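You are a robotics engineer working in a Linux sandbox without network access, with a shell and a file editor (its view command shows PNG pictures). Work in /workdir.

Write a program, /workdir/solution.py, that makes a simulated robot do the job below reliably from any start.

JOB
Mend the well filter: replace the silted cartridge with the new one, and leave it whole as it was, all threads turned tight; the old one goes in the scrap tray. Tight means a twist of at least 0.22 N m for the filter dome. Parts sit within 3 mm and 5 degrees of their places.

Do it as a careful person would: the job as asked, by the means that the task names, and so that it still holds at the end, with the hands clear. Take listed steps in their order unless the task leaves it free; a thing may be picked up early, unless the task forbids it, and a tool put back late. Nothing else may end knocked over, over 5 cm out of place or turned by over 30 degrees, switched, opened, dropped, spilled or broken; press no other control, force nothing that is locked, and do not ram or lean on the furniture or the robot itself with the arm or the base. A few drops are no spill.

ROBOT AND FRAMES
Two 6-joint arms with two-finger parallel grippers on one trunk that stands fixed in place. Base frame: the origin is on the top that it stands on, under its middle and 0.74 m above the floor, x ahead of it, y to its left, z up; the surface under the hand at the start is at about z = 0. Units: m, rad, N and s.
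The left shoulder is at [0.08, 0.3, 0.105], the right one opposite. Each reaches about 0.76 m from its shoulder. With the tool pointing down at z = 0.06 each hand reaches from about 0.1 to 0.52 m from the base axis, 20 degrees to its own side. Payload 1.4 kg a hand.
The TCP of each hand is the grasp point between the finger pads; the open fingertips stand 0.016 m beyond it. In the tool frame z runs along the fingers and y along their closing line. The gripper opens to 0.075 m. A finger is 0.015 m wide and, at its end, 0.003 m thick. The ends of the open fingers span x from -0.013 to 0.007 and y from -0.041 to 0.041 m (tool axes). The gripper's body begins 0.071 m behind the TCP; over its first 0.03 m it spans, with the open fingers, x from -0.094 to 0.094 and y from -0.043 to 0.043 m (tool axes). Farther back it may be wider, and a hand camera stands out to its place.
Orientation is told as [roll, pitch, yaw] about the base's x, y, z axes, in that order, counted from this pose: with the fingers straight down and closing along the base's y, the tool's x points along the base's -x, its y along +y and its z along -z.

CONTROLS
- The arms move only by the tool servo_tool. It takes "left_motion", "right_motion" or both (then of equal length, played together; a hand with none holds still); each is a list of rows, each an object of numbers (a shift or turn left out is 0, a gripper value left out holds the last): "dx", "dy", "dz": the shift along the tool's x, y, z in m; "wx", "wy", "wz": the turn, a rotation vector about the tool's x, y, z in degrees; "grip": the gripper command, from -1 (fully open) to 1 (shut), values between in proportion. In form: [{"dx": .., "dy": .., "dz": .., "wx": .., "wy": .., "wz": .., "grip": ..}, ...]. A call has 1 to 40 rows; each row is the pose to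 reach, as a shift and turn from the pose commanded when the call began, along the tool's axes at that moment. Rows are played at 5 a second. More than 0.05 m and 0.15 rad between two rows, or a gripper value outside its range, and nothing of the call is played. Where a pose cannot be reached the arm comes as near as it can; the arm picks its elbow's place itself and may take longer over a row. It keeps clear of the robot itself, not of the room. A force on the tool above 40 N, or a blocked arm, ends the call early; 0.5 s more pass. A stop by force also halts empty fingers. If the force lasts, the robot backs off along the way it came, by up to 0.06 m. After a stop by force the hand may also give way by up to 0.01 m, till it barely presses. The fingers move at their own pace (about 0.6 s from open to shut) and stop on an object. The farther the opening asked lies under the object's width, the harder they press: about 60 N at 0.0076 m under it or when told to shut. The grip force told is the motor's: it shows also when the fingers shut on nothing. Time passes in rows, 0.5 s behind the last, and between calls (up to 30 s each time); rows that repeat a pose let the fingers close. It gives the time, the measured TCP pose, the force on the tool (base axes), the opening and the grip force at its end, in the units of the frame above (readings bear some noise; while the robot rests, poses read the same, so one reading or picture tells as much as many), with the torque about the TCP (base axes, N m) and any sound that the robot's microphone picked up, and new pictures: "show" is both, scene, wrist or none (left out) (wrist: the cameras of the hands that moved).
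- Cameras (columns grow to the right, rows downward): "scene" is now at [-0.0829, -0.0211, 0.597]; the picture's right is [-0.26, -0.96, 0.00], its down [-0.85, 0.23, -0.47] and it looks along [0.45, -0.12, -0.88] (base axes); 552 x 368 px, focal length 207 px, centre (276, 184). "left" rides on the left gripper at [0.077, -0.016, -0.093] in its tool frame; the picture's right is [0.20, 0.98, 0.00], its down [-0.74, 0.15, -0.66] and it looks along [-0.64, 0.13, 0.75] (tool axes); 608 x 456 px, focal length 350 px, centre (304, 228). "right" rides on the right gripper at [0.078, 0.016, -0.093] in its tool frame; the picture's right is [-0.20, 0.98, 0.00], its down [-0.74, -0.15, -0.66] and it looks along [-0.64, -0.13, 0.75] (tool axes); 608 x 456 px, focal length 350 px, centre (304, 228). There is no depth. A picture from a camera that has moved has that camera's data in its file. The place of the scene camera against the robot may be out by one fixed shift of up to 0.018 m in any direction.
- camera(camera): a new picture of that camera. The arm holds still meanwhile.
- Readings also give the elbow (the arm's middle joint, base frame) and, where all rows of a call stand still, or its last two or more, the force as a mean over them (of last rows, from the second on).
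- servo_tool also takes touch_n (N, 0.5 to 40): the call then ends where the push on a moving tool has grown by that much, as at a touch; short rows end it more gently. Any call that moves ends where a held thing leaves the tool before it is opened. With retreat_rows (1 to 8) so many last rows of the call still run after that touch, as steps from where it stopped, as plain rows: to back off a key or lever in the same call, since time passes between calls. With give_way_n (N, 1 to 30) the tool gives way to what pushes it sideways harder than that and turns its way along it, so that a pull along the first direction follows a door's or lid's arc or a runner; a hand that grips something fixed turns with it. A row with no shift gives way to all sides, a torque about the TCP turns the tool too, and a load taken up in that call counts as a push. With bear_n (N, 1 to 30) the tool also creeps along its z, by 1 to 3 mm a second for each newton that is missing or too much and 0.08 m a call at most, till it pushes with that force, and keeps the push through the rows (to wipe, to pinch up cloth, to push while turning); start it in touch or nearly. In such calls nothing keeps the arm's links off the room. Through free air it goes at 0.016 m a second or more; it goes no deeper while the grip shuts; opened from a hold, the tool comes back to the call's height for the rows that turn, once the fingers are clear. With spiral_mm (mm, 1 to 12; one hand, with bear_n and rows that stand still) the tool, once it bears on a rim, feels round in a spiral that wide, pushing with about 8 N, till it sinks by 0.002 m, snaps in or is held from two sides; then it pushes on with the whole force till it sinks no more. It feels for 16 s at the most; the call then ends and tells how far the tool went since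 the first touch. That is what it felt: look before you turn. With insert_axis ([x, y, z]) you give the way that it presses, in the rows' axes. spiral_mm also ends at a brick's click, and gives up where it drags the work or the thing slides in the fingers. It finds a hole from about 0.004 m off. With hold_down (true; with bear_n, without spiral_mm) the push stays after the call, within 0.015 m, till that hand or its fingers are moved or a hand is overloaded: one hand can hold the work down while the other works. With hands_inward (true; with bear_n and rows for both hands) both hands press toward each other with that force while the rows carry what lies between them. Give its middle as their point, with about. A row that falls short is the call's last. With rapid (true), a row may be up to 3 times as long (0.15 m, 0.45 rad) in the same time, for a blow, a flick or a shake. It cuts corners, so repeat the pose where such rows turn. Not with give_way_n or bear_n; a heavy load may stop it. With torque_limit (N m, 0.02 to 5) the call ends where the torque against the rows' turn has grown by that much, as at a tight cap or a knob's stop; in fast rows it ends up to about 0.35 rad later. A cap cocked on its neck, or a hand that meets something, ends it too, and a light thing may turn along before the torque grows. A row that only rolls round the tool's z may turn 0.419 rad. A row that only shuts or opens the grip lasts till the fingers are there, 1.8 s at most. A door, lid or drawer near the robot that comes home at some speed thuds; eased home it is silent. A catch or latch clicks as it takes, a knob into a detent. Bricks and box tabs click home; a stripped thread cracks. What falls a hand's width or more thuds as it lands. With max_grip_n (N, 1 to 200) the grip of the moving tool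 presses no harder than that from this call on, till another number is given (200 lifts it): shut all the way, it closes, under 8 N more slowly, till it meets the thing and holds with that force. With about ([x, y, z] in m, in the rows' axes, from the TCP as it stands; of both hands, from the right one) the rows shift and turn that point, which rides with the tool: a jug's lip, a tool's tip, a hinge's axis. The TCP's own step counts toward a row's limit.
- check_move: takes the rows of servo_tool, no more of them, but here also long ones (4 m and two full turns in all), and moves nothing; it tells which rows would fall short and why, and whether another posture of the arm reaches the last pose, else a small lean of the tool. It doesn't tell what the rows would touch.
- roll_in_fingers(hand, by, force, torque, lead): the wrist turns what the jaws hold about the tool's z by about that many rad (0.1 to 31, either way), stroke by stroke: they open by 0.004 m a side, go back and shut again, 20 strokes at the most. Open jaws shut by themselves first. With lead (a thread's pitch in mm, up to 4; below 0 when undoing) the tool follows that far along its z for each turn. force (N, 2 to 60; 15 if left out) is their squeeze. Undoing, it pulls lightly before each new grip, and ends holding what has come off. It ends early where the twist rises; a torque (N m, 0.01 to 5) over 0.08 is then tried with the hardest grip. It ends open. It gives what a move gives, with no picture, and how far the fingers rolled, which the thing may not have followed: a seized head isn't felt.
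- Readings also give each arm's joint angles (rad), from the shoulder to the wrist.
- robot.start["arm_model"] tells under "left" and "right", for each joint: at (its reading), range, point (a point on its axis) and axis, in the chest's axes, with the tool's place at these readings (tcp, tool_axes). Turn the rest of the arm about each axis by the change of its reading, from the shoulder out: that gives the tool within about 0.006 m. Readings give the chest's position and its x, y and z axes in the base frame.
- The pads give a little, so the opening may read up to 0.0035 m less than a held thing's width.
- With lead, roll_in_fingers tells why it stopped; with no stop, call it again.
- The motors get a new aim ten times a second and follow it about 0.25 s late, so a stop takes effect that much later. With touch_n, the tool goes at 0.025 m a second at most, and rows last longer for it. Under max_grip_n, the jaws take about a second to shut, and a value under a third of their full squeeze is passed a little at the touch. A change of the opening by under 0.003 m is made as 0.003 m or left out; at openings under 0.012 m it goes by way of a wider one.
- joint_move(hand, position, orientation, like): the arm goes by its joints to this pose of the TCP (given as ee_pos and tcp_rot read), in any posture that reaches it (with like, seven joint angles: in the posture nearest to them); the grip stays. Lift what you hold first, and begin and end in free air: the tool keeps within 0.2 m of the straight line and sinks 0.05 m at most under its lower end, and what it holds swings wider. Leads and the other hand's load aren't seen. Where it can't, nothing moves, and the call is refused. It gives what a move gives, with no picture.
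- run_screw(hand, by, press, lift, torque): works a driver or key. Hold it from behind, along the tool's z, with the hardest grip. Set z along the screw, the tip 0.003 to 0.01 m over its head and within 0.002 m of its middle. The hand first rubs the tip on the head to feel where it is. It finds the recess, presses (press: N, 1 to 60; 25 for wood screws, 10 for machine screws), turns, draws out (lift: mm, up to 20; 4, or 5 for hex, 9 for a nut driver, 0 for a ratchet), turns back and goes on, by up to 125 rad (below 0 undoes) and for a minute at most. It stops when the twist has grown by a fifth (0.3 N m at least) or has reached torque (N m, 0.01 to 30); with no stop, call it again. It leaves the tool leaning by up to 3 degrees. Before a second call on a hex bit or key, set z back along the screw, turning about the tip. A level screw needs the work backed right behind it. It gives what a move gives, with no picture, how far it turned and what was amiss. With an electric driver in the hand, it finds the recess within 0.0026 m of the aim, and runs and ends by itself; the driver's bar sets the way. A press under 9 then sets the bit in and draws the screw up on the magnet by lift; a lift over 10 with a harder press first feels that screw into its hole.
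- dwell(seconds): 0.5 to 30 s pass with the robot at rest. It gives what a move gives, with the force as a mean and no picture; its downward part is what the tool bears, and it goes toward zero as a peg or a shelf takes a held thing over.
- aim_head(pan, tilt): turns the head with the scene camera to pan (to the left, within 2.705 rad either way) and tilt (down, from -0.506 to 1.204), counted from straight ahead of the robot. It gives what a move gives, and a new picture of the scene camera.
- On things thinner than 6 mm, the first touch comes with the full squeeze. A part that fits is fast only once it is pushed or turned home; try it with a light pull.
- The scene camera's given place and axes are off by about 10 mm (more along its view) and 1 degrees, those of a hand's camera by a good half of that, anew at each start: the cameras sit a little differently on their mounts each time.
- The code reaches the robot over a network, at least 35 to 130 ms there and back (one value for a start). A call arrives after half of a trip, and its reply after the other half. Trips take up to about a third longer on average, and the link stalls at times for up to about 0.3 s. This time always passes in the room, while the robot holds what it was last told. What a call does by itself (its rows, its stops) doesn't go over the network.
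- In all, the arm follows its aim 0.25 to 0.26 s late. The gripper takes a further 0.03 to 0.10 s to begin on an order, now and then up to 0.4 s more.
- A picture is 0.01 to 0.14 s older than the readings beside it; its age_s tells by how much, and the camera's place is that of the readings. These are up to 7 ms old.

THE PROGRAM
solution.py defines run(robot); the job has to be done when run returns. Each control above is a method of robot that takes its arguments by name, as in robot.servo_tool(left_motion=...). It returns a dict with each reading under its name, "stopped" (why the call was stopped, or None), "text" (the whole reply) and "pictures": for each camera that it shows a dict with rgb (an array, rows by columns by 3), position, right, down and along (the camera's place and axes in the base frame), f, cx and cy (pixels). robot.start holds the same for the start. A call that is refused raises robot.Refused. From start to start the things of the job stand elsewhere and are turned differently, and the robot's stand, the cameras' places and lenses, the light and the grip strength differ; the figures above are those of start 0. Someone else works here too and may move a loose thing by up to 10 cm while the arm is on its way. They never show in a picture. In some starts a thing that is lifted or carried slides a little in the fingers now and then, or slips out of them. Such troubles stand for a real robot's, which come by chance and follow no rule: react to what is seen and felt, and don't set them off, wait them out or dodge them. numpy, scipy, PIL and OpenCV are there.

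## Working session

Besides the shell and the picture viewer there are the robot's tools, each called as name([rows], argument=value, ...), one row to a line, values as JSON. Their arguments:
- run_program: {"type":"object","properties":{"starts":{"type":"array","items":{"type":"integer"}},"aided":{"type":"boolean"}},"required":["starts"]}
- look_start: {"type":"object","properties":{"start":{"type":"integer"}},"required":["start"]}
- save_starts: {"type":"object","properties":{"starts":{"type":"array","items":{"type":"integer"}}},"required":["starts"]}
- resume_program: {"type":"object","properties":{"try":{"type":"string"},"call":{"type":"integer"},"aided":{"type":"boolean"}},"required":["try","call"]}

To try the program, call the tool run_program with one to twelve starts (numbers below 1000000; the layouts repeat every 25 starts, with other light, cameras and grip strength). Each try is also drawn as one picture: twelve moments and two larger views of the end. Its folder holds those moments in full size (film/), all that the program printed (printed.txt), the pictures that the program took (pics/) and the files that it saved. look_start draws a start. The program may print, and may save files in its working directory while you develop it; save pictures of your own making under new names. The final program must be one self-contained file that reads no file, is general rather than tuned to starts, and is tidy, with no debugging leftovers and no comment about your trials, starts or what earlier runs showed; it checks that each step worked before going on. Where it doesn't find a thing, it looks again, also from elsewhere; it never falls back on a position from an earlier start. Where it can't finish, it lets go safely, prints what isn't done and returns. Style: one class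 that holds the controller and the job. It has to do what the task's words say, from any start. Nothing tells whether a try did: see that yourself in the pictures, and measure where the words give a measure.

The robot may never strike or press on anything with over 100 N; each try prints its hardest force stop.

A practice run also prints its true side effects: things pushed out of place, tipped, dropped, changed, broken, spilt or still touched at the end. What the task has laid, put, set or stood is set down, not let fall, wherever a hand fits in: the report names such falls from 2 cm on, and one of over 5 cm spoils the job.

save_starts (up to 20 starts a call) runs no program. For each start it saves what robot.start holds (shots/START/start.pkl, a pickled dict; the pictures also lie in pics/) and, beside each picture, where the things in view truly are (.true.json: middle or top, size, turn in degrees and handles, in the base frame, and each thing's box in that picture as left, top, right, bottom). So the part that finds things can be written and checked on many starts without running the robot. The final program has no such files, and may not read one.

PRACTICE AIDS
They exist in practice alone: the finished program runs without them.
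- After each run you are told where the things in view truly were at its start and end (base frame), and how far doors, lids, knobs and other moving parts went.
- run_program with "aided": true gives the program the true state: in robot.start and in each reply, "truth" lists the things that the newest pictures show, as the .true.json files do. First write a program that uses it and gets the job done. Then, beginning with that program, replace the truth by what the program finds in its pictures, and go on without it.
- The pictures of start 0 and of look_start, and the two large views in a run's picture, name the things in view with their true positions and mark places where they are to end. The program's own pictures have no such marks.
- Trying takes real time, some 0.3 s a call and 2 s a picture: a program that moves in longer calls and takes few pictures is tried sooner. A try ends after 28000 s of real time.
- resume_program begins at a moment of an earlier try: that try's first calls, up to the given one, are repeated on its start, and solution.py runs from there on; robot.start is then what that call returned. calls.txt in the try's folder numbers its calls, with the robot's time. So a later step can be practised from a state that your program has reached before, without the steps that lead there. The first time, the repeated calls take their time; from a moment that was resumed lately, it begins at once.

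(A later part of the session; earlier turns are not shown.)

```bash
cd /workdir; cat src/d_job.py
```

```text
    # ------------------------------------------------------------ finding things

    def look(self):
        side = self.arm.side
        return self.develop(self.robot.camera(camera=side)["pictures"][side], self.arm)

    def overlook(self, pan=0.0):
        reply = self.call("aim_head", pan=float(self.gaze[0] + pan), tilt=float(self.gaze[1]))
        self.overviews.append(self.develop(reply["pictures"]["scene"]))
        return self.overviews[-1]

    def lookouts(self):
        """Pictures of the bench from one place after another."""
        yield self.overlook()
        if "filter" in self.things:
            toward = self.bearing(self.arm, self.pivot)
            for heading in (0, toward + 40 * DEG, toward - 40 * DEG, toward):
                if self.travel(self.hovering(self.arm, heading, 0.22)):
                    yield self.look()
                    yield self.overlook()
        for pan in (-0.6, 0.6):
            yield self.overlook(pan)

    def pick_out(self, shot, name, centre=(0.3, 0, 0), extent=0.8):
        """Searches a picture for a thing that stands on the bench, and records it if it is clearly there."""
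        yaws = [yaw_of(self.where(name))] if name == "dome" else None
        place, score = self.search(shot, name, centre, extent, yaws)
        if score > CLEARLY[name]:
            self.note(name, place)
        return score > CLEARLY[name]

    def find(self, *names):
        for shot in self.lookouts():
            names = [name for name in names if not self.pick_out(shot, name)]
            if not names:
                return
        raise RuntimeError(f"the {names[0]} is nowhere to be seen")

    def find_leaflet(self):
        """Records the leaflet, which stands in the arms' way, from the picture that shows most of it."""
        finds = [self.search(self.overlook(pan), "leaflet", (0.3, 0, 0), 0.8) for pan in (-0.6, 0.6, 0)]
        for place, score in sorted(finds, key=lambda found: found[1]):
            stands = apply(np.linalg.inv(place), np.array([arm.points[0] for arm in self.arms]))
            if score > CLEARLY["leaflet"] and distance(SHAPES["leaflet"], stands).min() > 0.04:
                self.note("leaflet", place)

    def find_filter(self):
        for shot in self.lookouts():
            dome, top = self.search(shot, "dome", (0.3, 0, SEATS["dome"]), 0.7)
            place, score = self.search(shot, "filter", dome[:3, 3] * [1, 1, 0], 0.02)
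            if min(top, score) > CLEARLY["filter"]:
                self.pivot = place[:3, 3]
                self.note("filter", place)
                return self.note("dome", pose(SEATS["dome"] * UP), "filter")
        raise RuntimeError("the filter is nowhere to be seen")

    def calibrate(self):
        """Learns the working arm's errors from pictures of the filter and of its own fingers."""
        arm, good = self.arm, 0
        for swing, tilt, back, height in VIEWS:
            heading = self.bearing(arm, self.pivot) + swing * DEG
            if not self.travel(hand_pose(self.pivot + height * UP - back * direction(heading), heading, tilt * DEG)):
                continue
            shot = self.look()
            if not good:
                self.fit(shot, {"finger": FIXED}, ["finger"])
                place, score = self.search(shot, "filter", self.pivot, 0.08, [yaw_of(self.where("filter"))])
                if score < 0.15:
                    continue
                arm.errors[9:12] -= place[:3, 3] - self.pivot
            good += self.fit(shot, {"filter": FIXED, **{name: SEATED for name in self.stack("filter")}}, ["filter"])
        if good < 3:
            raise RuntimeError("the hand's camera doesn't make out the filter")
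        arm.calibrated = True

    def measure(self, shot, name, spread):
        """Fits a thing, what rests on it and the filter; tells whether the first two are clearly seen."""
        spreads = {name: spread, **{other: SEATED for other in self.stack(name)}}
        return self.fit(shot, {**spreads, "filter": FIXED}, spreads)

    def spot(self, name):
        """Measures with the hand's camera where a thing stands; tells whether it is there."""
        shot, thing = self.look(), self.things[name]
        if thing.on is None and not self.pick_out(shot, name, thing.place[:3, 3] * [1, 1, 0], 0.15):
            return False
        if not self.measure(shot, name, LOOSE if thing.on is None else SEATED):
            return False
        if name == "dome":
            self.things[name].place = self.things[name].place @ pose(turn=self.rib_turn(shot) * UP)
            self.measure(shot, name, TURNING)
        return True

    # ------------------------------------------------------------ where things go

    def seat(self, name):
        return raised(self.where("filter"), THREAD_START if name == "dome" else SEATS[name])

    def parking(self, name):
        """A bare place near the filter for a part that has come off."""
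        shot = self.overlook()
        for other in ("tray", "new cartridge"):
            if other != name and self.things[other].on is None:
                self.pick_out(shot, other, self.where(other)[:3, 3], 0.15)
        spots = apply(self.where("filter"), grid(span(0.36, 0.02), span(0.14, 0.02), [0]))
        room = np.min([distance(SHAPES[other], apply(np.linalg.inv(self.where(other)), spots + 0.01 * UP))
                       - (0.03 if other != "filter" else 0) for other in self.things
                       if self.things[other].on is None and other != name], 0)
        radii = norm((spots - self.arm.points[0])[:, :2])
        merits = room.clip(max=0.085) - 0.12 * norm(spots - self.pivot) - 0.2 * abs(radii - 0.27)
        usable = (room > 0.045) & (radii > 0.2) & (radii < 0.46) & (norm(spots) > 0.13)
        for ease in (8 * MM, 0):
            for spot in spots[usable][np.argsort(-merits[usable])]:
                if (any(self.bare(shot, spot) for shot in self.overviews)
                        and self.approach(self.arm, name, upright(spot), 20 * DEG)[0] > ease):
                    return upright(spot)
        raise RuntimeError(f"there is no room to set the {name} down")

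    def scrap_place(self):
        """The place on the tray's floor, well inside its walls, that is easiest to reach."""
        spots = apply(self.where("tray"), grid(span(0.045, 0.005), span(0.02, 0.005), [4 * MM]))
        radii = np.min([norm(spots - arm.points[0]) for arm in self.arms], 0)
        costs = abs(radii - radii.clip(0.21, 0.42)) + 0.3 * norm(spots - spots.mean(0))
        return upright(spots[costs.argmin()])

    # ------------------------------------------------------------ taking and setting down

    def standoff(self, name, place, heading, tilt):
        """A pose of the hand above and behind a thing's place, from which its camera sees that place."""
        point = apply(place, SHAPES[name].grip[None])[0] - 0.03 * direction(heading)
        return hand_pose(point + (0.045 if name == "dome" else 0.06) * UP, heading, tilt)

    def grasp(self, name, goal):
        """Lowers the open hand round a thing and shuts it; tells whether the thing is held."""
        if self.sink(goal, 0.02) or norm(gap(self.tool(), goal)[0]) < 5 * MM:
            self.settle(goal, tolerance=1.2 * MM)
            self.squeeze(SQUEEZE[name])
            if self.holds(name):
                place = self.where(name)
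                place = place @ pose(turn=(yaw_of(self.tool()) - yaw_of(place)) * UP)
                self.note(name, np.linalg.inv(self.tool()) @ place, "hand")
                return True
            self.squeeze(0)
        return False

    def take(self, name, target):
        """Grasps a thing in a way that suits its target, and lifts it clear."""
        for _ in range(6):
            arm, tilt, heading = self.plan(name, target)
            self.use(arm)
            if not arm.calibrated:
                self.calibrate()
            before = self.where(name)
            self.go(self.standoff(name, before, heading, tilt))
            if not self.spot(name):
                self.find(name)
                continue
            place = self.where(name)
            turn = wrap(yaw_of(place) - heading, np.pi) if name == "dome" else 0
            if norm(gap(before, place)[0]) > 0.02 or abs(turn) > 15 * DEG:
                continue
            goal = hand_pose(apply(place, SHAPES[name].grip[None])[0], heading + turn, tilt)
            self.glide(raised(goal, 0.04))
            if self.grasp(name, goal):
                self.slide(raised(self.tool(), self.headroom(name, place)), 0.012)
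                return
            self.glide(raised(goal, 0.045))
        raise RuntimeError(f"the {name} couldn't be grasped")

    def setting(self, name, target, heading):
        """The pose of the hand in which the held thing stands upright on a target."""
        return upright(target[:3, 3], heading) @ np.linalg.inv(self.things[name].place)

    def height(self, name, target):
        return self.where(name)[2, 3] - target[2, 3]

    def bring(self, name, target):
        """Carries the held thing to just above a target; returns the hand's heading and picture there."""
        self.find_in_hand(self.look(), name)
        held = self.things[name]
        self.note(name, target)
        heading = self.approach(self.arm, name, target, -np.arcsin(held.place[0, 2]))[1]
        self.things[name] = held
        if heading is None:
            raise RuntimeError(f"the {name} can't be brought to its place")
        self.go(raised(self.setting(name, target, heading), self.headroom(name, target)))
        shot = self.look()
        self.find_in_hand(shot, name)
        return heading, shot

    def lower(self, name, target, heading):
        """Lowers the held thing toward a target till something bears it."""
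        goal = self.setting(name, target, heading)
        self.settle(raised(goal, self.headroom(name, target) - 5 * MM), self.things[name].place[:3, 3])
        if self.sink(goal, 0.012):
            self.bear(5)

    def let_go(self, name, target, on=None):
        """Opens the hand, draws it back and sees that the thing stands on its target."""
        self.set_on(name, upright(target[:3, 3], yaw_of(self.where(name))), on)
        self.squeeze(0)
        self.slide(raised(self.tool(), 0.04), 0.02)
        self.glide(pose(0.02 * UP - 0.03 * direction(yaw_of(self.tool()))) @ self.tool())
        if not self.spot(name) or (on == "filter" and norm(gap(self.where(name), target)[0]) > 3.5 * MM):
            raise RuntimeError(f"the {name} isn't where it was set down")

    def park(self, name, target):
        self.lower(name, target, self.bring(name, target)[0])
        if self.height(name, target) > 0.02:
            self.slide(raised(self.tool(), 0.02))
            raise RuntimeError(f"something lies where the {name} was to stand")
        self.let_go(name, target)

    def scrap(self, name, target):
        for _ in range(4):
            heading, shot = self.bring(name, target)
            if self.over_tray(shot, name):
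                self.lower(name, target, heading)
                if self.height(name, target) < 0.02:
                    return self.let_go(name, target, "tray")
                self.slide(raised(self.tool(), 0.015))
                shot = self.look()
            if not self.measure(shot, "tray", ROUGH):
                self.go(self.hovering(self.arm))
                self.find("tray")
            target = self.scrap_place()
        raise RuntimeError(f"the {name} doesn't go into the tray")

    def insert(self, name, target):
        """Sets the held part into its seat; where it catches on a rim, it feels round for the way in."""
        heading = self.bring(name, target)[0]
        for _ in range(3):
            self.lower(name, target, heading)
            if self.height(name, target) > 2.5 * MM:
                self.bear(spiral_mm=7)
            if self.height(name, target) < 2.5 * MM:
                if name == "dome":
                    self.point_dome()
                return self.let_go(name, target, "filter")
            self.slide(raised(self.tool(), self.headroom(name, target) - self.height(name, target)), 0.012)
            self.find_in_hand(self.look(), name)
        raise RuntimeError(f"the {name} doesn't go into its seat")

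    def move(self, name, put, destination):
        """Takes a thing and puts it at its destination; after a mishap, it begins anew."""
        for tries_left in range(4, -1, -1):
            try:
                target = destination()
                self.take(name, target)
                return put(name, target)
            except RuntimeError as trouble:
                if not tries_left:
                    raise
                print(f"Trying again, because {trouble}.")
            self.free_hand()
            if not self.spot(name):
                self.find(name)

    def free_hand(self):
        """Sets down what the hand still holds, and draws it back."""
        name = self.load()
        if name:
            self.park(name, self.parking(name))
        else:
            self.squeeze(0)
            self.glide(raised(self.tool(), 0.03), lean=25 * DEG)

    # ------------------------------------------------------------ the thread

    def rib_pose(self, heading, rise=0.0):
        return hand_pose(self.pivot + (self.where("dome")[2, 3] + SHAPES["dome"].grip[2] + rise) * UP, heading, 0)

    def grip_rib(self, sense):
        """Grips the dome's rib at the start of a stroke; returns the hand's heading."""
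        start = self.bearing(self.arm, self.pivot) - sense * 15 * DEG
        for _ in range(3):
            heading = start + wrap(yaw_of(self.where("dome")) - start, np.pi)
            now = start + wrap(yaw_of(self.tool()) - start)
            headings = np.linspace(now, heading, int(abs(heading - now) / 0.12) + 2)
            self.follow([self.rib_pose(each, 10 * MM) for each in headings])
            if self.spot("dome"):
                heading += wrap(yaw_of(self.where("dome")) - heading, np.pi)
                self.settle(self.rib_pose(heading), tolerance=1.2 * MM)
                self.squeeze(SQUEEZE["dome"])
                if self.holds("dome"):
                    return heading
                self.leave_rib()
        raise RuntimeError("the dome's rib couldn't be gripped")

    def leave_rib(self):
        self.squeeze(0)
        self.glide(raised(self.tool(), 10 * MM))

    def twist(self, heading, angle, step=0.12, pull=0.0, **options):
        """Turns the gripped dome along its thread; returns how far it went."""
        shares = np.linspace(0, angle, int(abs(angle) / step) + 2)[1:]
        self.follow([self.rib_pose(heading + share, share * LEAD + pull) for share in shares], **options)
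        angle = angle / 2 + wrap(yaw_of(self.tool()) - heading - angle / 2)
        height = np.clip(self.where("dome")[2, 3] + angle * LEAD, SEATS["dome"], THREAD_START)
        self.set_on("dome", upright(self.pivot + height * UP, heading + angle), "filter")
        return angle

    def comes_off(self):
        """Tries the gripped dome with a light pull."""
        start = self.tool()
        self.glide(raised(start, 6 * MM), 2 * MM)
        rise = self.tool()[2, 3] - start[2, 3]
        self.glide(start, 2 * MM)
        return rise > 3.5 * MM

    def point_dome(self):
        """Turns the held dome, just above its thread, to point as it did; whole turns then bring it home so."""
        start, heading = raised(self.tool(), 4 * MM), yaw_of(self.tool())
        bearing = self.bearing(self.arm, self.pivot)
        angle = wrap(self.dome_yaw - bearing, np.pi) - wrap(heading - bearing)
        places = [turned(start, share * UP, self.pivot) for share in np.linspace(0, angle, int(abs(angle) / 0.1) + 2)]
        targets = self.postures(places, 2 * DEG)
        if targets is not None and min(self.clearance(self.arm, q, ["filter"]) for q in targets) > 5 * MM:
            self.play(targets)
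            self.bear()

    # ------------------------------------------------------------ the job

    def survey_the_bench(self):
        for self.arm in self.arms:
            self.glide(self.hovering(self.arm), lean=25 * DEG)
            self.arm.rest = self.arm.q
        self.find_leaflet()
        self.find_filter()
        self.arm = self.nearest_arm()
        self.calibrate()
        self.find("tray", "new cartridge")

    def unscrew_the_dome(self):
        bearing, undone = self.bearing(self.arm, self.pivot), 0.0
        self.go(self.rib_pose(bearing, 0.03))
        self.spot("dome")
        self.dome_yaw = yaw_of(self.where("dome"))
        for _ in range(20):
            heading = self.grip_rib(1)
            nearly = undone + bearing - heading > THREAD_ANGLE + 0.3
            angle = max(bearing - heading, 0.1) if nearly else bearing + np.pi / 2 - heading
            undone += self.twist(heading, angle, pull=1.5 * MM, **({"torque_limit": 0.6} if undone > np.pi else {}))
            free = (nearly or self.reply["stopped"]) and self.comes_off()
            self.leave_rib()
            if free:
                return
        raise RuntimeError("the dome doesn't come off its thread")

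    def set_the_dome_aside(self):
        self.move("dome", self.park, lambda: self.parking("dome"))

    def set_the_screen_aside(self):
        self.set_on("screen", self.seat("screen"), "filter")
        self.note("bung", pose(SEATS["bung"] * UP), "screen")
        self.move("screen", self.park, lambda: self.parking("screen"))

    def scrap_the_old_cartridge(self):
        self.set_on("old cartridge", self.seat("old cartridge"), "filter")
        self.move("old cartridge", self.scrap, self.scrap_place)

    def fit_the_new_cartridge(self):
        self.move("new cartridge", self.insert, lambda: self.seat("new cartridge"))

    def refit_the_screen(self):
        self.move("screen", self.insert, lambda: self.seat("screen"))

    def refit_the_dome(self):
        self.move("dome", self.insert, lambda: self.seat("dome"))

    def tighten_the_dome(self):
        self.use(self.nearest_arm())
        bearing, done, tight = self.bearing(self.arm, self.pivot), 0.0, False
        self.go(self.rib_pose(bearing, 0.02))
        for _ in range(20):
            heading = self.grip_rib(-1)
            if not done:
                self.bear(2)
            angle = self.twist(heading, bearing - np.pi / 2 - heading, pull=-1.5 * MM, torque_limit=0.25)
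            if self.reply["stopped"]:
                while not tight and heading + angle > bearing - 105 * DEG:
                    angle += self.twist(heading + angle, -3 * DEG, 1 * DEG)
                    tight = self.reply[self.arm.side + "_moment"][2] > TIGHT
            done -= angle
            self.leave_rib()
            if tight:
                break
        if not tight or done < THREAD_ANGLE - np.pi or not self.spot("dome"):
            raise RuntimeError("the dome doesn't come home tight")

    def work(self):
        steps = [self.survey_the_bench, self.unscrew_the_dome, self.set_the_dome_aside, self.set_the_screen_aside,
                 self.scrap_the_old_cartridge, self.fit_the_new_cartridge, self.refit_the_screen,
                 self.refit_the_dome, self.tighten_the_dome]
        try:
            while steps:
                steps[0]()
                steps.pop(0)
        except (RuntimeError, self.robot.Refused) as trouble:
            print(f"Stopped, because {trouble}. Not done:", ", ".join(s.__name__.replace("_", " ") for s in steps))
        self.withdraw()

    def withdraw(self):
        """Ends with the hand empty and clear; a load with no place to go is set down where it is."""
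        for attempt in (self.free_hand, self.unload, self.free_hand, lambda: self.go(self.hovering(self.arm))):
            with suppress(RuntimeError, self.robot.Refused):
                attempt()

    def unload(self):
        name = self.load()
        if name:
            self.bear(30)
            self.set_on(name, self.where(name))


def run(robot):
    FilterService(robot).work()
```

```bash
cd /workdir; cat mk.sh lg.sh work/debug.py work/hook_test.py work/ed.py work/t30.py; ls; ls work; nproc
```

```text
#!/bin/bash
cd /workdir
if [ "$1" = final ]; then cat src/*.py > solution.py; else cat src/*.py work/debug.py > solution.py; [ -n "$1" ] && echo "RESUME=('$1','$2')" >> solution.py; fi
python -m pyflakes solution.py 2>/dev/null | grep -v "imported but\|redefinition\|RESUME\|never used" ; python -c "import ast;ast.parse(open('solution.py').read())"
#!/bin/bash
# lg.sh run from-step [n]: compact log
sed -n "/===== $2/,\$p" /workdir/runs/$1/log.txt | sed 's/  */ /g; s/\[ /[/g; s/ \]/]/g; s/ touch_n=/ T/; s/ max_grip_n=/ G/; s/ tilt / tl /g; s/stopped in row/STOP/; s/(.* hand): the force on the tool//' | cut -c1-${4:-170} | head -${3:-60}


# ======================================================== development hooks
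import pickle, time, traceback, os
np.set_printoptions(suppress=True, linewidth=200, precision=1)
_TN={'dome':('filter dome',.0485),'screen':('wire screen',.0305),'bung':('sealing bung',.017),'old cartridge':('silted cartridge',.035),'new cartridge':('new cartridge',.035),'tray':('scrap tray',.0175)}
_D=Record(n=0,truth={},T0=None,log=open('log.txt','w'),t0=time.time(),k=0,moves=[],looks={})
def _say(*a): print(_D.n,*a,file=_D.log,flush=True)
def _true(v,name):
    t=_D.truth.get(_TN.get(name,('',))[0])
    if not t or _D.T0 is None or 'filter' not in v.things: return None
    W=v.where('filter')@np.linalg.inv(_D.T0)
    return apply(W,np.array([t['centre']]))[0],t.get('tilt'),t['yaw']*DEG+yaw_of(W)
def _err(v,name):
    t=_true(v,name)
    if t is None or name not in v.things: return ''
    P=v.where(name); c=apply(P,np.array([[0,0,_TN[name][1]]]))[0]
    return f"err{(c-t[0])*1e3} tilt {np.degrees(np.arccos(min(1,P[2,2]))):.1f}/{t[1]}"+(f" dyaw {wrap(yaw_of(P)-t[2],np.pi)/DEG:.0f} true {wrap(t[2]-yaw_of(v.where('filter')))/DEG:.0f}" if name in('dome','tray') else '')
def _wrap(name,fn):
    old=getattr(FilterService,name); f=lambda self,*a,**k:fn(old,self,*a,**k); f.__name__=name; setattr(FilterService,name,f)
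def _call(old,v,control,**k):
    _D.n+=1; q0,aim0=v.arm.q,v.arm.aim; r=old(v,control,**k)
    for t in r.get('truth',[]):
        if 'centre' in t:
            o=_D.truth.get(t['name']); _D.truth[t['name']]=t
    if control=='servo_tool':
        _D.moves.append((v.arm.side,_D.n,q0,aim0,v.arm.q,k)); h=v.arm.side; T=v.tool(); held=v.stack('hand')
        extra=[l for l in r['text'].split('\n') if not l.startswith(('clock','left_','right_','chest','head pan','left joints','right joints','stops so'))]
        tr=''.join(f" <{n[:4]} {_err(v,n)}>" for n in held if _true(v,n) and n!='bung' and _TN[n][0] in [t['name'] for t in r.get('truth',[])])
        _say(f"  t={r['clock']:.0f} {h[0]} n={len(k[h+'_motion'])}",*[f"{a}={b}" for a,b in k.items() if not a.endswith(('motion','axis'))],(T[:3,3]-v.pivot)*1e3,f"yaw {yaw_of(T)/DEG:.0f} tilt {np.degrees(np.arccos(min(1,-T[2,2]))):.1f}",'F',np.round(r[h+'_ft_force']).astype(int),'Mz',r[h+'_moment'][2],'w',r[h+'_grip_width'],tr,*[e[:110] for e in extra if e.strip()])
    return r
_wrap('call',_call)
def _look(old,v):
    _D.n+=1; _D.looks[_D.n]=pickle.dumps(dict(arms=v.arms,side=v.arm.side,things=v.things,pivot=v.pivot,truth={n:_true(v,n) for n in _TN})); return old(v)
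_wrap('look',_look)
def _fit(old,v,shot,spreads,*a,**k):
    before={n:v.where(n) for n in spreads if n in v.things}; T=v.tool()
    ok=old(v,shot,spreads,*a,**k); name=next(iter(spreads))
    _say('  fit',ok,{n[:6]:round(float(c),2) for n,c in getattr(v,'clarity',{}).items()},'tool',gap(T,v.tool())[0]*1e3,'moved',(gap(before[name],v.where(name))[0]*1e3 if name in before else ''),_err(v,name))
    im=(255*(shot.rgb/255.)**0.8).astype(np.uint8); view=np.linalg.inv(v.camera(shot))
    B=[(n,view@v.where(n)) for n in v.things]+[('finger',view@v.tool(shot.arm)@f) for f in v.fingers(shot.arm)]
    for n,p in B:
        seen,px,_=[x[0] for x in v.project(shot,SHAPES[n],p[None])]
        for u in px[v.in_sight(shot,seen,px,B)]: cv2.circle(im,u.round().astype(int),1 if n==name else 0,(0,255,0) if ok else (255,0,255),-1)
    cv2.imwrite(f'fit{_D.n:04d}.jpg',im[...,::-1]); return ok
_wrap('fit',_fit)
def _search(old,v,shot,name,*a,**k):
    P,s=old(v,shot,name,*a,**k); _say('  search',name,'hand' if shot.arm else 'scene',round(float(s),2),(P[:3,3]-v.pivot)*1e3,round(yaw_of(P)/DEG)); return P,s
_wrap('search',_search)
def _fmt(x):
    if isinstance(x,np.ndarray) and x.shape==(4,4): return f"@{x[:3,3]*1e3}"
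    if isinstance(x,Record): return getattr(x,'side','shot')
    if isinstance(x,(float,np.floating)): return f"{x:.3f}"
    if isinstance(x,(list,tuple)): return '('+' '.join(map(_fmt,x))+')'
    return str(x)
def _trace(name,show_in=True):
    def fn(old,v,*a,**k):
        if show_in: _say(name.upper(),*map(_fmt,a),f"[{time.time()-_D.t0:.0f}s]")
        r=old(v,*a,**k)
        if r is not None and r is not True: _say(name,'->',_fmt(r))
        return r
    if hasattr(FilterService,name): _wrap(name,fn)
for _n in 'calibrate find take park scrap insert bring lower grasp let_go free_hand stand_up point_dome'.split(): _trace(_n)
for _n in 'plan parking travel twist bear over_tray comes_off'.split(): _trace(_n,False)
def _fih(old,v,shot,name):
    b=v.things[name].place; e0=_err(v,name); s=old(v,shot,name); a=v.things[name].place; g=pose(SHAPES[name].grip)
    _say('  inhand',name,round(float(s),2),'slid',gap(b@g,a@g)[0]*1e3,f"{gap(b,a)[1][1]/DEG:.1f}",'was',e0,'now',_err(v,name)); return s
_wrap('find_in_hand',_fih)
def _step(name):
    def fn(old,v,*a,**k):
        d={k:x for k,x in vars(v).items() if k!='robot' and k not in _STEPS}; d['reply']={k:x for k,x in d['reply'].items() if k!='pictures'}
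        pickle.dump((d,_D.n,_D.T0,_D.truth),open(f'state_{name}.pkl','wb')); _say('=====',name); return old(v,*a,**k)
    _wrap(name,fn)
_STEPS='survey_the_bench unscrew_the_dome set_the_dome_aside set_the_screen_aside scrap_the_old_cartridge fit_the_new_cartridge refit_the_screen refit_the_dome tighten_the_dome'.split()
for _n in _STEPS: _step(_n)
def run(robot):
    try:
        if 'RESUME' in globals():
            d,_D.n,_D.T0,_D.truth=pickle.load(open(f'/workdir/runs/{RESUME[0]}/state_{RESUME[1]}.pkl','rb'))
            v=FilterService.__new__(FilterService); vars(v).update(d); v.robot=robot
            for n in _STEPS[:_STEPS.index(RESUME[1])]: setattr(v,n,lambda:None)
        else:
            v=FilterService(robot)
            for t in robot.start.get('truth',[]):
                if 'centre' in t: _D.truth[t['name']]=t
            if 'filter dome' in _D.truth: t=_D.truth['filter dome']; _D.T0=upright([*t['centre'][:2],0],_D.truth.get('wire screen',t)['yaw']*DEG)
        v.work()
    except Exception:
        _say(traceback.format_exc()); print(traceback.format_exc()[-700:])
    pickle.dump(_D.looks,open('looks.pkl','wb')); pickle.dump(_D.moves,open('moves.pkl','wb'))
    print('calls',_D.n,'real',round(time.time()-_D.t0))
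def revive_at(robot,run,call):
    """service as it was after this call of an earlier try"""
    L=pickle.load(open(f'/workdir/runs/{run}/looks.pkl','rb')); d=pickle.loads(L[max(n for n in L if n<=call)])
    v=FilterService.__new__(FilterService); v.robot=robot; v.arms,v.things,v.pivot=d['arms'],d['things'],d['pivot']; v.overviews=[]
    v.arm=a=[a for a in v.arms if a.side==d['side']][0]; v.take_readings(robot.start); v.gaze=robot.start['head pan, tilt']
    a.aim=[m[3] for m in pickle.load(open(f'/workdir/runs/{run}/moves.pkl','rb')) if m[1]>call][0]
    _,_D.n,_D.T0,_D.truth=pickle.load(open(f'/workdir/runs/{run}/state_unscrew_the_dome.pkl','rb')); _D.n=call
    return v
def sub(f,a,b,n=1):
    s=open(f).read(); assert s.count(a)>=1,(f,a); assert n!=1 or s.count(a)==1,(f,a,s.count(a)); open(f,'w').write(s.replace(a,b))
A,B,V,C,D='src/a_head.py','src/b_arm.py','src/b_vision.py','src/c_motion.py','src/d_job.py'
exec(open('work/dev.py').read())
from PIL import Image
def load_looks(run):
    L=pickle.load(open(f'runs/{run}/looks.pkl','rb'))
    fs=[f for f in sorted(glob.glob(f'runs/{run}/pics/*.png')) if not f.endswith('scene.png') and '/000_' not in f]
    assert len(fs)==len(L),(len(fs),len(L))
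    return {n:(L[n],f) for n,f in zip(sorted(L),fs)}
def revive(entry):
    blob,f=entry; d=pickle.loads(blob); v=FilterService.__new__(FilterService)
    v.arms,v.things,v.pivot=d['arms'],d['things'],d['pivot']; v.arm=[a for a in v.arms if a.side==d['side']][0]
    pic=json.load(open(f[:-4]+'.json')); pic['rgb']=np.array(Image.open(f).convert('RGB'))
    return v,v.develop(pic,v.arm),d['truth'],pic
def state(run,step):
    d,*_=pickle.load(open(f'runs/{run}/state_{step}.pkl','rb')); v=FilterService.__new__(FilterService); vars(v).update(d); return v
lg.sh
mk.sh
pics
runs
shots
solution.py
src
start0
work
a.png
b.png
ba0.pkl
ba1.pkl
ba_005_start0.pkl
ba_010_start1.pkl
ba_010_start15.pkl
ba_010_start2.pkl
ba_010_start22.pkl
ba_010_start25.pkl
ba_010_start4.pkl
ba_in.pkl
debug.py
dev.py
e1.py
e2.py
ed.py
fit0.py
held.pkl
hook_test.py
kin.py
lib0.py
lib1.py
lib2.py
m0.png
m1.png
m12.png
m16.png
m4.png
m8.png
meas.py
mos.py
sfm.py
solution_017.py
src_024
summ.py
t1.py
t10.py
t11.py
t12.py
t13.py
t14.py
t15.py
t16.py
t17.py
t18.py
t19.py
t2.py
t20.py
t21.py
t22.py
t23.py
t24.py
t25.py
t3.py
t30.py
t31.py
t32.py
t33.py
t34.py
t35.py
t36.py
t37.py
t38.py
t4.py
t40.py
t41.py
t42.py
t43.py
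t44.py
t5.py
t6.py
t7.py
t8.py
t9.py
tune.py
v005.pkl
v008.pkl
v19.pkl
2
```

```bash
cd /workdir; ls runs | tail -30; cat work/dev.py; cat work/t42.py work/t43.py work/t35.py work/t37.py; for r in runs/027*; do echo $r; grep -n "POINT_DOME" -A4 $r/log.txt | cut -c1-200; done
```

```text
020_start15
021_start15
022_start15
023_start15
024_start25
024_start27
024_start29
024_start30
024_start31
024_start38
024_start39
024_start40
024_start43
024_start46
024_start47
024_start48
025_start31
026_start38
027_start52
027_start54
027_start57
027_start60
027_start63
027_start64
027_start65
027_start66
027_start68
027_start71
027_start72
027_start74
import pickle,json,glob,time,sys,os
src=''.join(open(f).read() for f in sorted(glob.glob('/workdir/src/*.py')))
exec(compile(src,'src','exec'))
np.set_printoptions(suppress=True,linewidth=170,precision=3)
def shot_start(s):
    st=pickle.load(open(f'shots/{s}/start.pkl','rb'))
    T={t['name']:t for f in glob.glob(f'shots/{s}/pics/*.true.json') for t in json.load(open(f))['things']}
    return st,T
def mosaic(ims,cols,f='work/a.png',sc=1):
    h=max(i.shape[0] for i in ims); w=max(i.shape[1] for i in ims)
    ims=[cv2.copyMakeBorder(i,0,h-i.shape[0],0,w-i.shape[1],cv2.BORDER_CONSTANT) for i in ims]
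    ims=ims+[0*ims[0]]*(-len(ims)%cols); M=np.vstack([np.hstack(ims[i:i+cols]) for i in range(0,len(ims),cols)])[...,::-1]
    cv2.imwrite(f,cv2.resize(M,None,fx=sc,fy=sc,interpolation=cv2.INTER_AREA))
def draw(v,shot,name,place,im,col=(255,0,0),sc=1):
    _,px,_=v.project(shot,SHAPES[name],(np.linalg.inv(v.camera(shot))@place)[None])
    for p in px[0]:
        if abs(p).max()<3000: cv2.circle(im,((p+0.5)*sc-0.5).round().astype(int),0 if sc==1 else 1,col,-1)
FIXED=np.array([1e-5]*6)
def replay(n):
    """service, log entries and true camera poses (board frame) of a multi-view run"""
    h,O,yaw,L,ps=pickle.load(open(f'work/ba_{n}.pkl','rb')); s=int(n.split('start')[1]) if 'start' in n else 0
    st,_=shot_start(s%25); v=FilterService(Record(start=st)); v.arm=[a for a in v.arms if a.side==h][0]
    v.frame=np.linalg.inv(upright(O,yaw)); v.note('filter',np.eye(4))
    C=[v.frame@framed(c,R.T) for c,R in ps]
    v.arm.mount=np.linalg.inv(v.reading(L[0],h))@framed(L[0]['pictures'][h]['position'],[L[0]['pictures'][h][a] for a in('right','down','along')])
    return v,L,C
def zoom(v,shot,rgb,names,centre,half=110,sc=4):
    view=np.linalg.inv(v.camera(shot)); m=v.pixels(shot,apply(view,np.array([centre]))[0]); o=m-half
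    im=cv2.warpAffine(rgb,np.array([[sc,0,-o[0]*sc],[0,sc,-o[1]*sc]]),(2*half*sc,)*2,flags=cv2.INTER_CUBIC); im=(255*(im/255.)**0.7).astype(np.uint8)
    B=[(n,view@v.where(n)) for n in v.things]+[('finger',view@v.tool(shot.arm)@f) for f in v.fingers(shot.arm)]
    for n,p in B:
        if n not in names: continue
        seen,px,_=[a[0] for a in v.project(shot,SHAPES[n],p[None])]
        for u in (px[v.in_sight(shot,seen,px,B)]-o)*sc: cv2.circle(im,u.round().astype(int),1,(255,0,0),-1)
    return im
exec(open('work/t30.py').read())
def chan(pic):
    rgb=cv2.GaussianBlur(pic['rgb'].astype(np.float32),(0,0),0.7); r,g,b=np.moveaxis(np.log(rgb+8),-1,0); cool=b-r; tint=g-.6*r-.4*b
    m=(cool>-1.1)&(cool<-.38); M=[np.median(c[m]) for c in(cool,tint,g)]; return [c-k for c,k in zip((cool,tint,g),M)],M,m.mean()
def pts(v,shot,name,P):
    view=np.linalg.inv(v.camera(shot)); seen=apply(view@v.where(name),np.array(P)*MM); px=v.pixels(shot,seen)
    B=[(n,view@v.where(n)) for n in v.things]+[('finger',view@v.tool(shot.arm)@f) for f in v.fingers(shot.arm)]
    return px[v.in_sight(shot,seen,px,B)]
A=np.arange(24)*np.pi/12
for run in sorted(glob.glob('runs/024_*'))+sorted(glob.glob('runs/027_*')):
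    run=run[5:]; L=load_looks(run); R={k:[] for k in('bench','dome','label','new','old')}
    for n,e in list(L.items())[2:]:
        v,shot,tr,pic=revive(e); C,M,fr=chan(pic); R['bench'].append([M[0],M[2],fr])
        def add(k,name,P,q):
            if name in v.things:
                p=pts(v,shot,name,P)
                if len(p)>5: R[k].append([np.percentile(v.sample(C[0],p),q),np.median(v.sample(C[1],p)),np.median(v.sample(C[2],p))])
        add('dome','dome',[(30*np.cos(a),30*np.sin(a),75) for a in A],25)
        add('label','filter',[(x,y,14.2) for x in range(-60,61,10) for y in(-56.5,-47.5)],75)
        add('new','new cartridge',[(17*np.cos(a),17*np.sin(a),69) for a in A],75)
        add('old','old cartridge',[(18*np.cos(a),18*np.sin(a),69) for a in A],50)
    f=lambda k,j,q:' '.join(f"{x:5.2f}" for x in np.percentile(np.array(R[k])[:,j],q)) if R[k] else '  -  '
    print(run[4:].ljust(8),'bench',f('bench',0,[0,50,100]),'L',f('bench',1,[50]),'| dome',f('dome',0,[5,50]),'| label',f('label',0,[50,90]),'| new',f('new',0,[50]),'| old',f('old',0,[50]),f('old',1,[50]),f('old',2,[50]))
exec(open('work/t30.py').read())
v=state('027_start72','scrap_the_old_cartridge'); n='old cartridge'; v.set_on(n,v.seat(n),'filter'); tg=v.scrap_place()
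for a in v.arms:
    print(a.side,a.calibrated,norm((v.pivot-a.points[0])[:2]),norm((tg[:3,3]-a.points[0])[:2]))
    for t in sorted(TILTS):
        m1,h1=v.approach(a,n,v.where(n),t); m2,h2=v.approach(a,n,tg,t); print('  ',round(t/DEG),round(m1*1e3,1),h1 and round(wrap(h1-v.bearing(a,v.pivot))/DEG),round(m2*1e3,1))
print({k:v.where(k)[:3,3].round(3) for k in v.things})
exec(open('work/t30.py').read())
for s in range(25):
    st,T=shot_start(s); v=FilterService(Record(start=st))
    for a in v.arms: a.q=a.rest=v.posture(a,v.hovering(a),lean=25*DEG)
    P=lambda n:upright([*T[n]['centre'][:2],0],T[n]['yaw']*DEG)
    v.note('filter',P('filter dome')); v.pivot=v.where('filter')[:3,3]
    for n,t in ('tray','scrap tray'),('leaflet','leaflet'),('new cartridge','new cartridge'):
        if t in T: v.note(n,P(t))
    v.arm=min(v.arms,key=lambda a:norm(a.points[0]-v.pivot)); v.overviews=[v.develop(st['pictures']['scene'])]; v.bare=lambda *a:True
    out=[]; t0=time.time()
    def mv(n,target,on=None):
        try: a,t,h=v.plan(n,target); out.append(f"{n[:3]} {a.side[0]} t{t/DEG:.0f} s{wrap(h-v.bearing(a,v.where(n)[:3,3]))/DEG:.0f} r{norm((target[:3,3]-a.points[0])[:2]):.2f}"); v.arm=a
        except RuntimeError as e: out.append(f"{n[:3]} FAIL")
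        v.note(n,np.linalg.inv(v.where(on))@upright(target[:3,3],v.bearing(v.arm,target[:3,3])) if on else upright(target[:3,3],v.bearing(v.arm,target[:3,3])),on)
    v.note('dome',upright(THREAD_START*UP,v.bearing(v.arm,v.pivot)-yaw_of(v.where('filter'))),'filter'); mv('dome',v.parking('dome'))
    v.note('screen',pose(SEATS['screen']*UP),'filter'); v.note('bung',pose(SEATS['bung']*UP),'screen'); mv('screen',v.parking('screen'))
    v.note('old cartridge',pose(SEATS['old cartridge']*UP),'filter'); mv('old cartridge',v.scrap_place(),'tray')
    if 'new cartridge' in v.things: mv('new cartridge',v.seat('new cartridge'),'filter')
    mv('screen',v.seat('screen'),'filter'); mv('dome',raised(v.where('filter'),THREAD_START),'filter')
    print(s,' | '.join(out),f"{time.time()-t0:.0f}s")
exec(open('work/t30.py').read())
exec(' '.join(sys.argv[2:]))
H=pickle.load(open('work/held.pkl','rb')); rng=np.random.default_rng(0); MID={'dome':.0485,'screen':.0305,'old cartridge':.035,'new cartridge':.035}
R={}; ims=[]; t0=time.time()
for run,n,name,e in H:
    if name[:3] not in sys.argv[1] or (run=='017_start15' and n>230): continue
    v,shot,tr,pic=revive(e)
    if tr[name] is None: continue
    th=v.things[name]; P0=v.where(name)
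    if v.stands_in('filter',P0) and P0[2,3]<SEATS[name]+0.02: continue
    th.place=pose(rng.uniform(-1,1,3)*[0.004,0.0005,0.003]-[0,0,0.002],(0,rng.uniform(-6,6)*DEG,0))@th.place
    s=v.find_in_hand(shot,name); P=v.where(name); Hd=upright([0,0,0],-yaw_of(v.tool()))[:3,:3]
    c=lambda P:Hd@(apply(P,np.array([[0,0,MID[name]]]))[0]-tr[name][0])*1e3; pitch=np.degrees(np.arcsin((Hd@P[:3,2])[0])); p0=np.degrees(np.arcsin((Hd@P0[:3,2])[0]))
    R.setdefault(name,[]).append([*(c(P)-c(P0)),pitch-p0,tr[name][1],s])
    if min(norm(c(P)),norm(c(P)-c(P0)))>2.5 or abs(pitch)-tr[name][1]>2.5:
        print(run,n,name,c(P).round(1),'was',c(P0).round(1),round(pitch,1),tr[name][1],round(s,2))
        im=pic['rgb'].copy()
        im=cv2.resize(im,None,fx=1.5,fy=1.5,interpolation=cv2.INTER_CUBIC)
        for k in (name,*v.stack(name)): draw(v,shot,k,v.where(k),im,(0,255,0),1.5)
        cv2.putText(im,f"{run} {n}",(275,70),0,0.5,(255,255,0),1); ims.append(im[30:540,270:630])
for k,r in R.items():
    r=np.array(r); ok=(r[:,4]<2)&(norm(r[:,:3])<8); print(k,len(r),'median',np.median(r[ok,:4],0).round(1),'sd',r[ok,:4].std(0).round(1),'score',np.percentile(r[:,5],[0,10,50]).round(2))
print(time.time()-t0)
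if ims: mosaic(ims[:8],4)
runs/027_start52
358:259 POINT_DOME [891s]
359-260   t=476 r n=15 [ -0.2   1.6 159.4] yaw -41 tilt 23.4 F [-3 -6 -6] Mz 0.12 w 0.0125  <dome err[1.7 0.3 0.3] tilt 1.0/0 dyaw 0 true 3>
360-261   t=477 r n=3 bear_n=8 [ -0.2   1.  158.6] yaw -42 tilt 23.4 F [-2  0 18] Mz 0.03 w 0.0124  <dome err[ 1.9 -0.1 -0.5] tilt 1.1/0 dyaw -1 true 3>
361-261 bear -> 0.001
362-261 LET_GO dome @[ 198.5 -204.5   62. ] filter [901s]
runs/027_start54
367:268 POINT_DOME [907s]
368-269   t=478 l n=14 [  3.   -1.7 161.1] yaw 41 tilt 19.8 F [-1  4 -4] Mz -0.07 w 0.0124  <dome err[ 0.2  0.7 -0.4] tilt 0.3/0 dyaw -0 true -180>
369-270   t=480 l n=3 bear_n=8 [  2.1  -1.3 158.1] yaw 42 tilt 19.8 F [0 0 6] Mz -0.05 w 0.0124  <dome err[ 0.2  1.1 -0.4] tilt 0.4/0 dyaw 0 true -179>
370-270 bear -> 0.003
371-270 LET_GO dome @[213.5 214.   62. ] filter [916s]
runs/027_start57
359:257 POINT_DOME [810s]
360-258   t=435 r n=14 [ -0.3   1.4 158.2] yaw -45 tilt 19.7 F [ -3  -9 -10] Mz 0.06 w 0.0126  <dome err[ 0.6  0.1 -0.1] tilt 0.4/0 dyaw -0 true 1>
361-259   t=436 r n=3 bear_n=8 [ -0.3   1.2 156.9] yaw -46 tilt 20.1 F [ 0 -1 17] Mz 0.02 w 0.0126  <dome err[ 1.  -0.1 -1.4] tilt 0.7/0 dyaw -0 true 0>
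362-259 bear -> 0.001
363-259 LET_GO dome @[ 258.2 -209.8   62. ] filter [818s]
runs/027_start60
355:258 POINT_DOME [792s]
356-259   t=419 r n=12 [ -1.   -0.4 160.1] yaw -44 tilt 18.1 F [-1 -1 -3] Mz 0.07 w 0.0126  <dome err[ 0.7 -0.6  0.2] tilt 0.7/1 dyaw -0 true 2>
357-260   t=420 r n=3 bear_n=8 [ -0.6   0.4 157.7] yaw -45 tilt 18.3 F [ 4  1 14] Mz 0.05 w 0.0126  <dome err[ 0.7 -0.4 -1.2] tilt 0.8/0 dyaw -0 true 1>
358-260 bear -> 0.002
359-260 LET_GO dome @[ 294. -227.   62.] filter [800s]
runs/027_start63
379:277 POINT_DOME [869s]
380-278   t=445 r n=12 [  0.5   1.3 159.4] yaw -41 tilt 19.0 F [-2 -3 -5] Mz 0.04 w 0.0126  <dome err[ 0.6  0.  -0.9] tilt 0.5/1 dyaw -0 true 5>
381-279   t=446 r n=3 bear_n=8 [ -0.7   0.6 156.3] yaw -42 tilt 18.9 F [ 3  2 13] Mz 0.0 w 0.0126  <dome err[ 0.3 -0.6 -1.1] tilt 0.3/0 dyaw -0 true 4>
382-279 bear -> 0.003
383-279 LET_GO dome @[ 299.8 -234.5   62. ] filter [876s]
runs/027_start64
356:257 POINT_DOME [854s]
357-258   t=466 r n=15 [ -0.8   2.3 156.5] yaw -45 tilt 21.9 F [-4 -5  7] Mz 0.11 w 0.0127  <dome err[-0.3 -0.5 -1.5] tilt 2.8/0 dyaw -1 true 3>
358-259   t=468 r n=3 bear_n=8 [ -1.    2.3 156.2] yaw -46 tilt 22.0 F [ 1 -1 14] Mz 0.06 w 0.0127  <dome err[-1.4 -0.4 -1.8] tilt 2.7/0 dyaw -1 true 2>
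359-259 bear -> 0.000
360-259 LET_GO dome @[ 241.8 -180.    62. ] filter [864s]
runs/027_start65
runs/027_start66
454:328 POINT_DOME [960s]
455-329   t=561 l n=8 [  0.9   0.7 157.9] yaw -90 tilt 16.7 F [-5 -2 -8] Mz 0.09 w 0.0125  <dome err[ 0.5 -0.  -0.2] tilt 0.3/0 dyaw -0 true 0>
456-330   t=562 l n=3 bear_n=8 [  0.3   0.2 156.5] yaw -91 tilt 17.0 F [-3  1 10] Mz 0.07 w 0.0125  <dome err[ 0.1 -0.8 -1.6] tilt 0.4/0 dyaw -1 true 0>
457-330 bear -> 0.001
458-330 LET_GO dome @[206.2  98.8  62. ] filter [964s]
runs/027_start68
349:246 POINT_DOME [796s]
350-247   t=423 r n=15 [ -2.    3.4 159.7] yaw -45 tilt 15.9 F [-2 -4 -4] Mz 0.05 w 0.0125  <dome err[-0.  -0.1 -1. ] tilt 0.1/1 dyaw 0 true 1>
351-248   t=424 r n=3 bear_n=8 [ -2.4   2.1 157.3] yaw -46 tilt 16.3 F [ 5  0 13] Mz 0.02 w 0.0125  <dome err[-0.1 -0.7 -1.4] tilt 0.4/0 dyaw 0 true 0>
352-248 bear -> 0.002
353-248 LET_GO dome @[ 246.2 -184.    62. ] filter [805s]
runs/027_start71
runs/027_start72
runs/027_start74
374:274 POINT_DOME [902s]
375-275   t=486 l n=8 [  0.6  -0.5 165.1] yaw -90 tilt 16.5 F [-5  1 -6] Mz 0.1 w 0.0122  <dome err[ 0.2 -0.4 -1.3] tilt 0.5/0 dyaw 0 true 1>
376-276   t=488 l n=3 bear_n=8 [  0.2  -0.4 164.3] yaw -90 tilt 17.0 F [ 2 -2 12] Mz 0.07 w 0.0122  <dome err[-0.  -0.8 -2.2] tilt 0.7/0 dyaw -1 true 1>
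377-276 bear -> 0.001
378-276 LET_GO dome @[238.   78.8  62. ] filter [909s]
```

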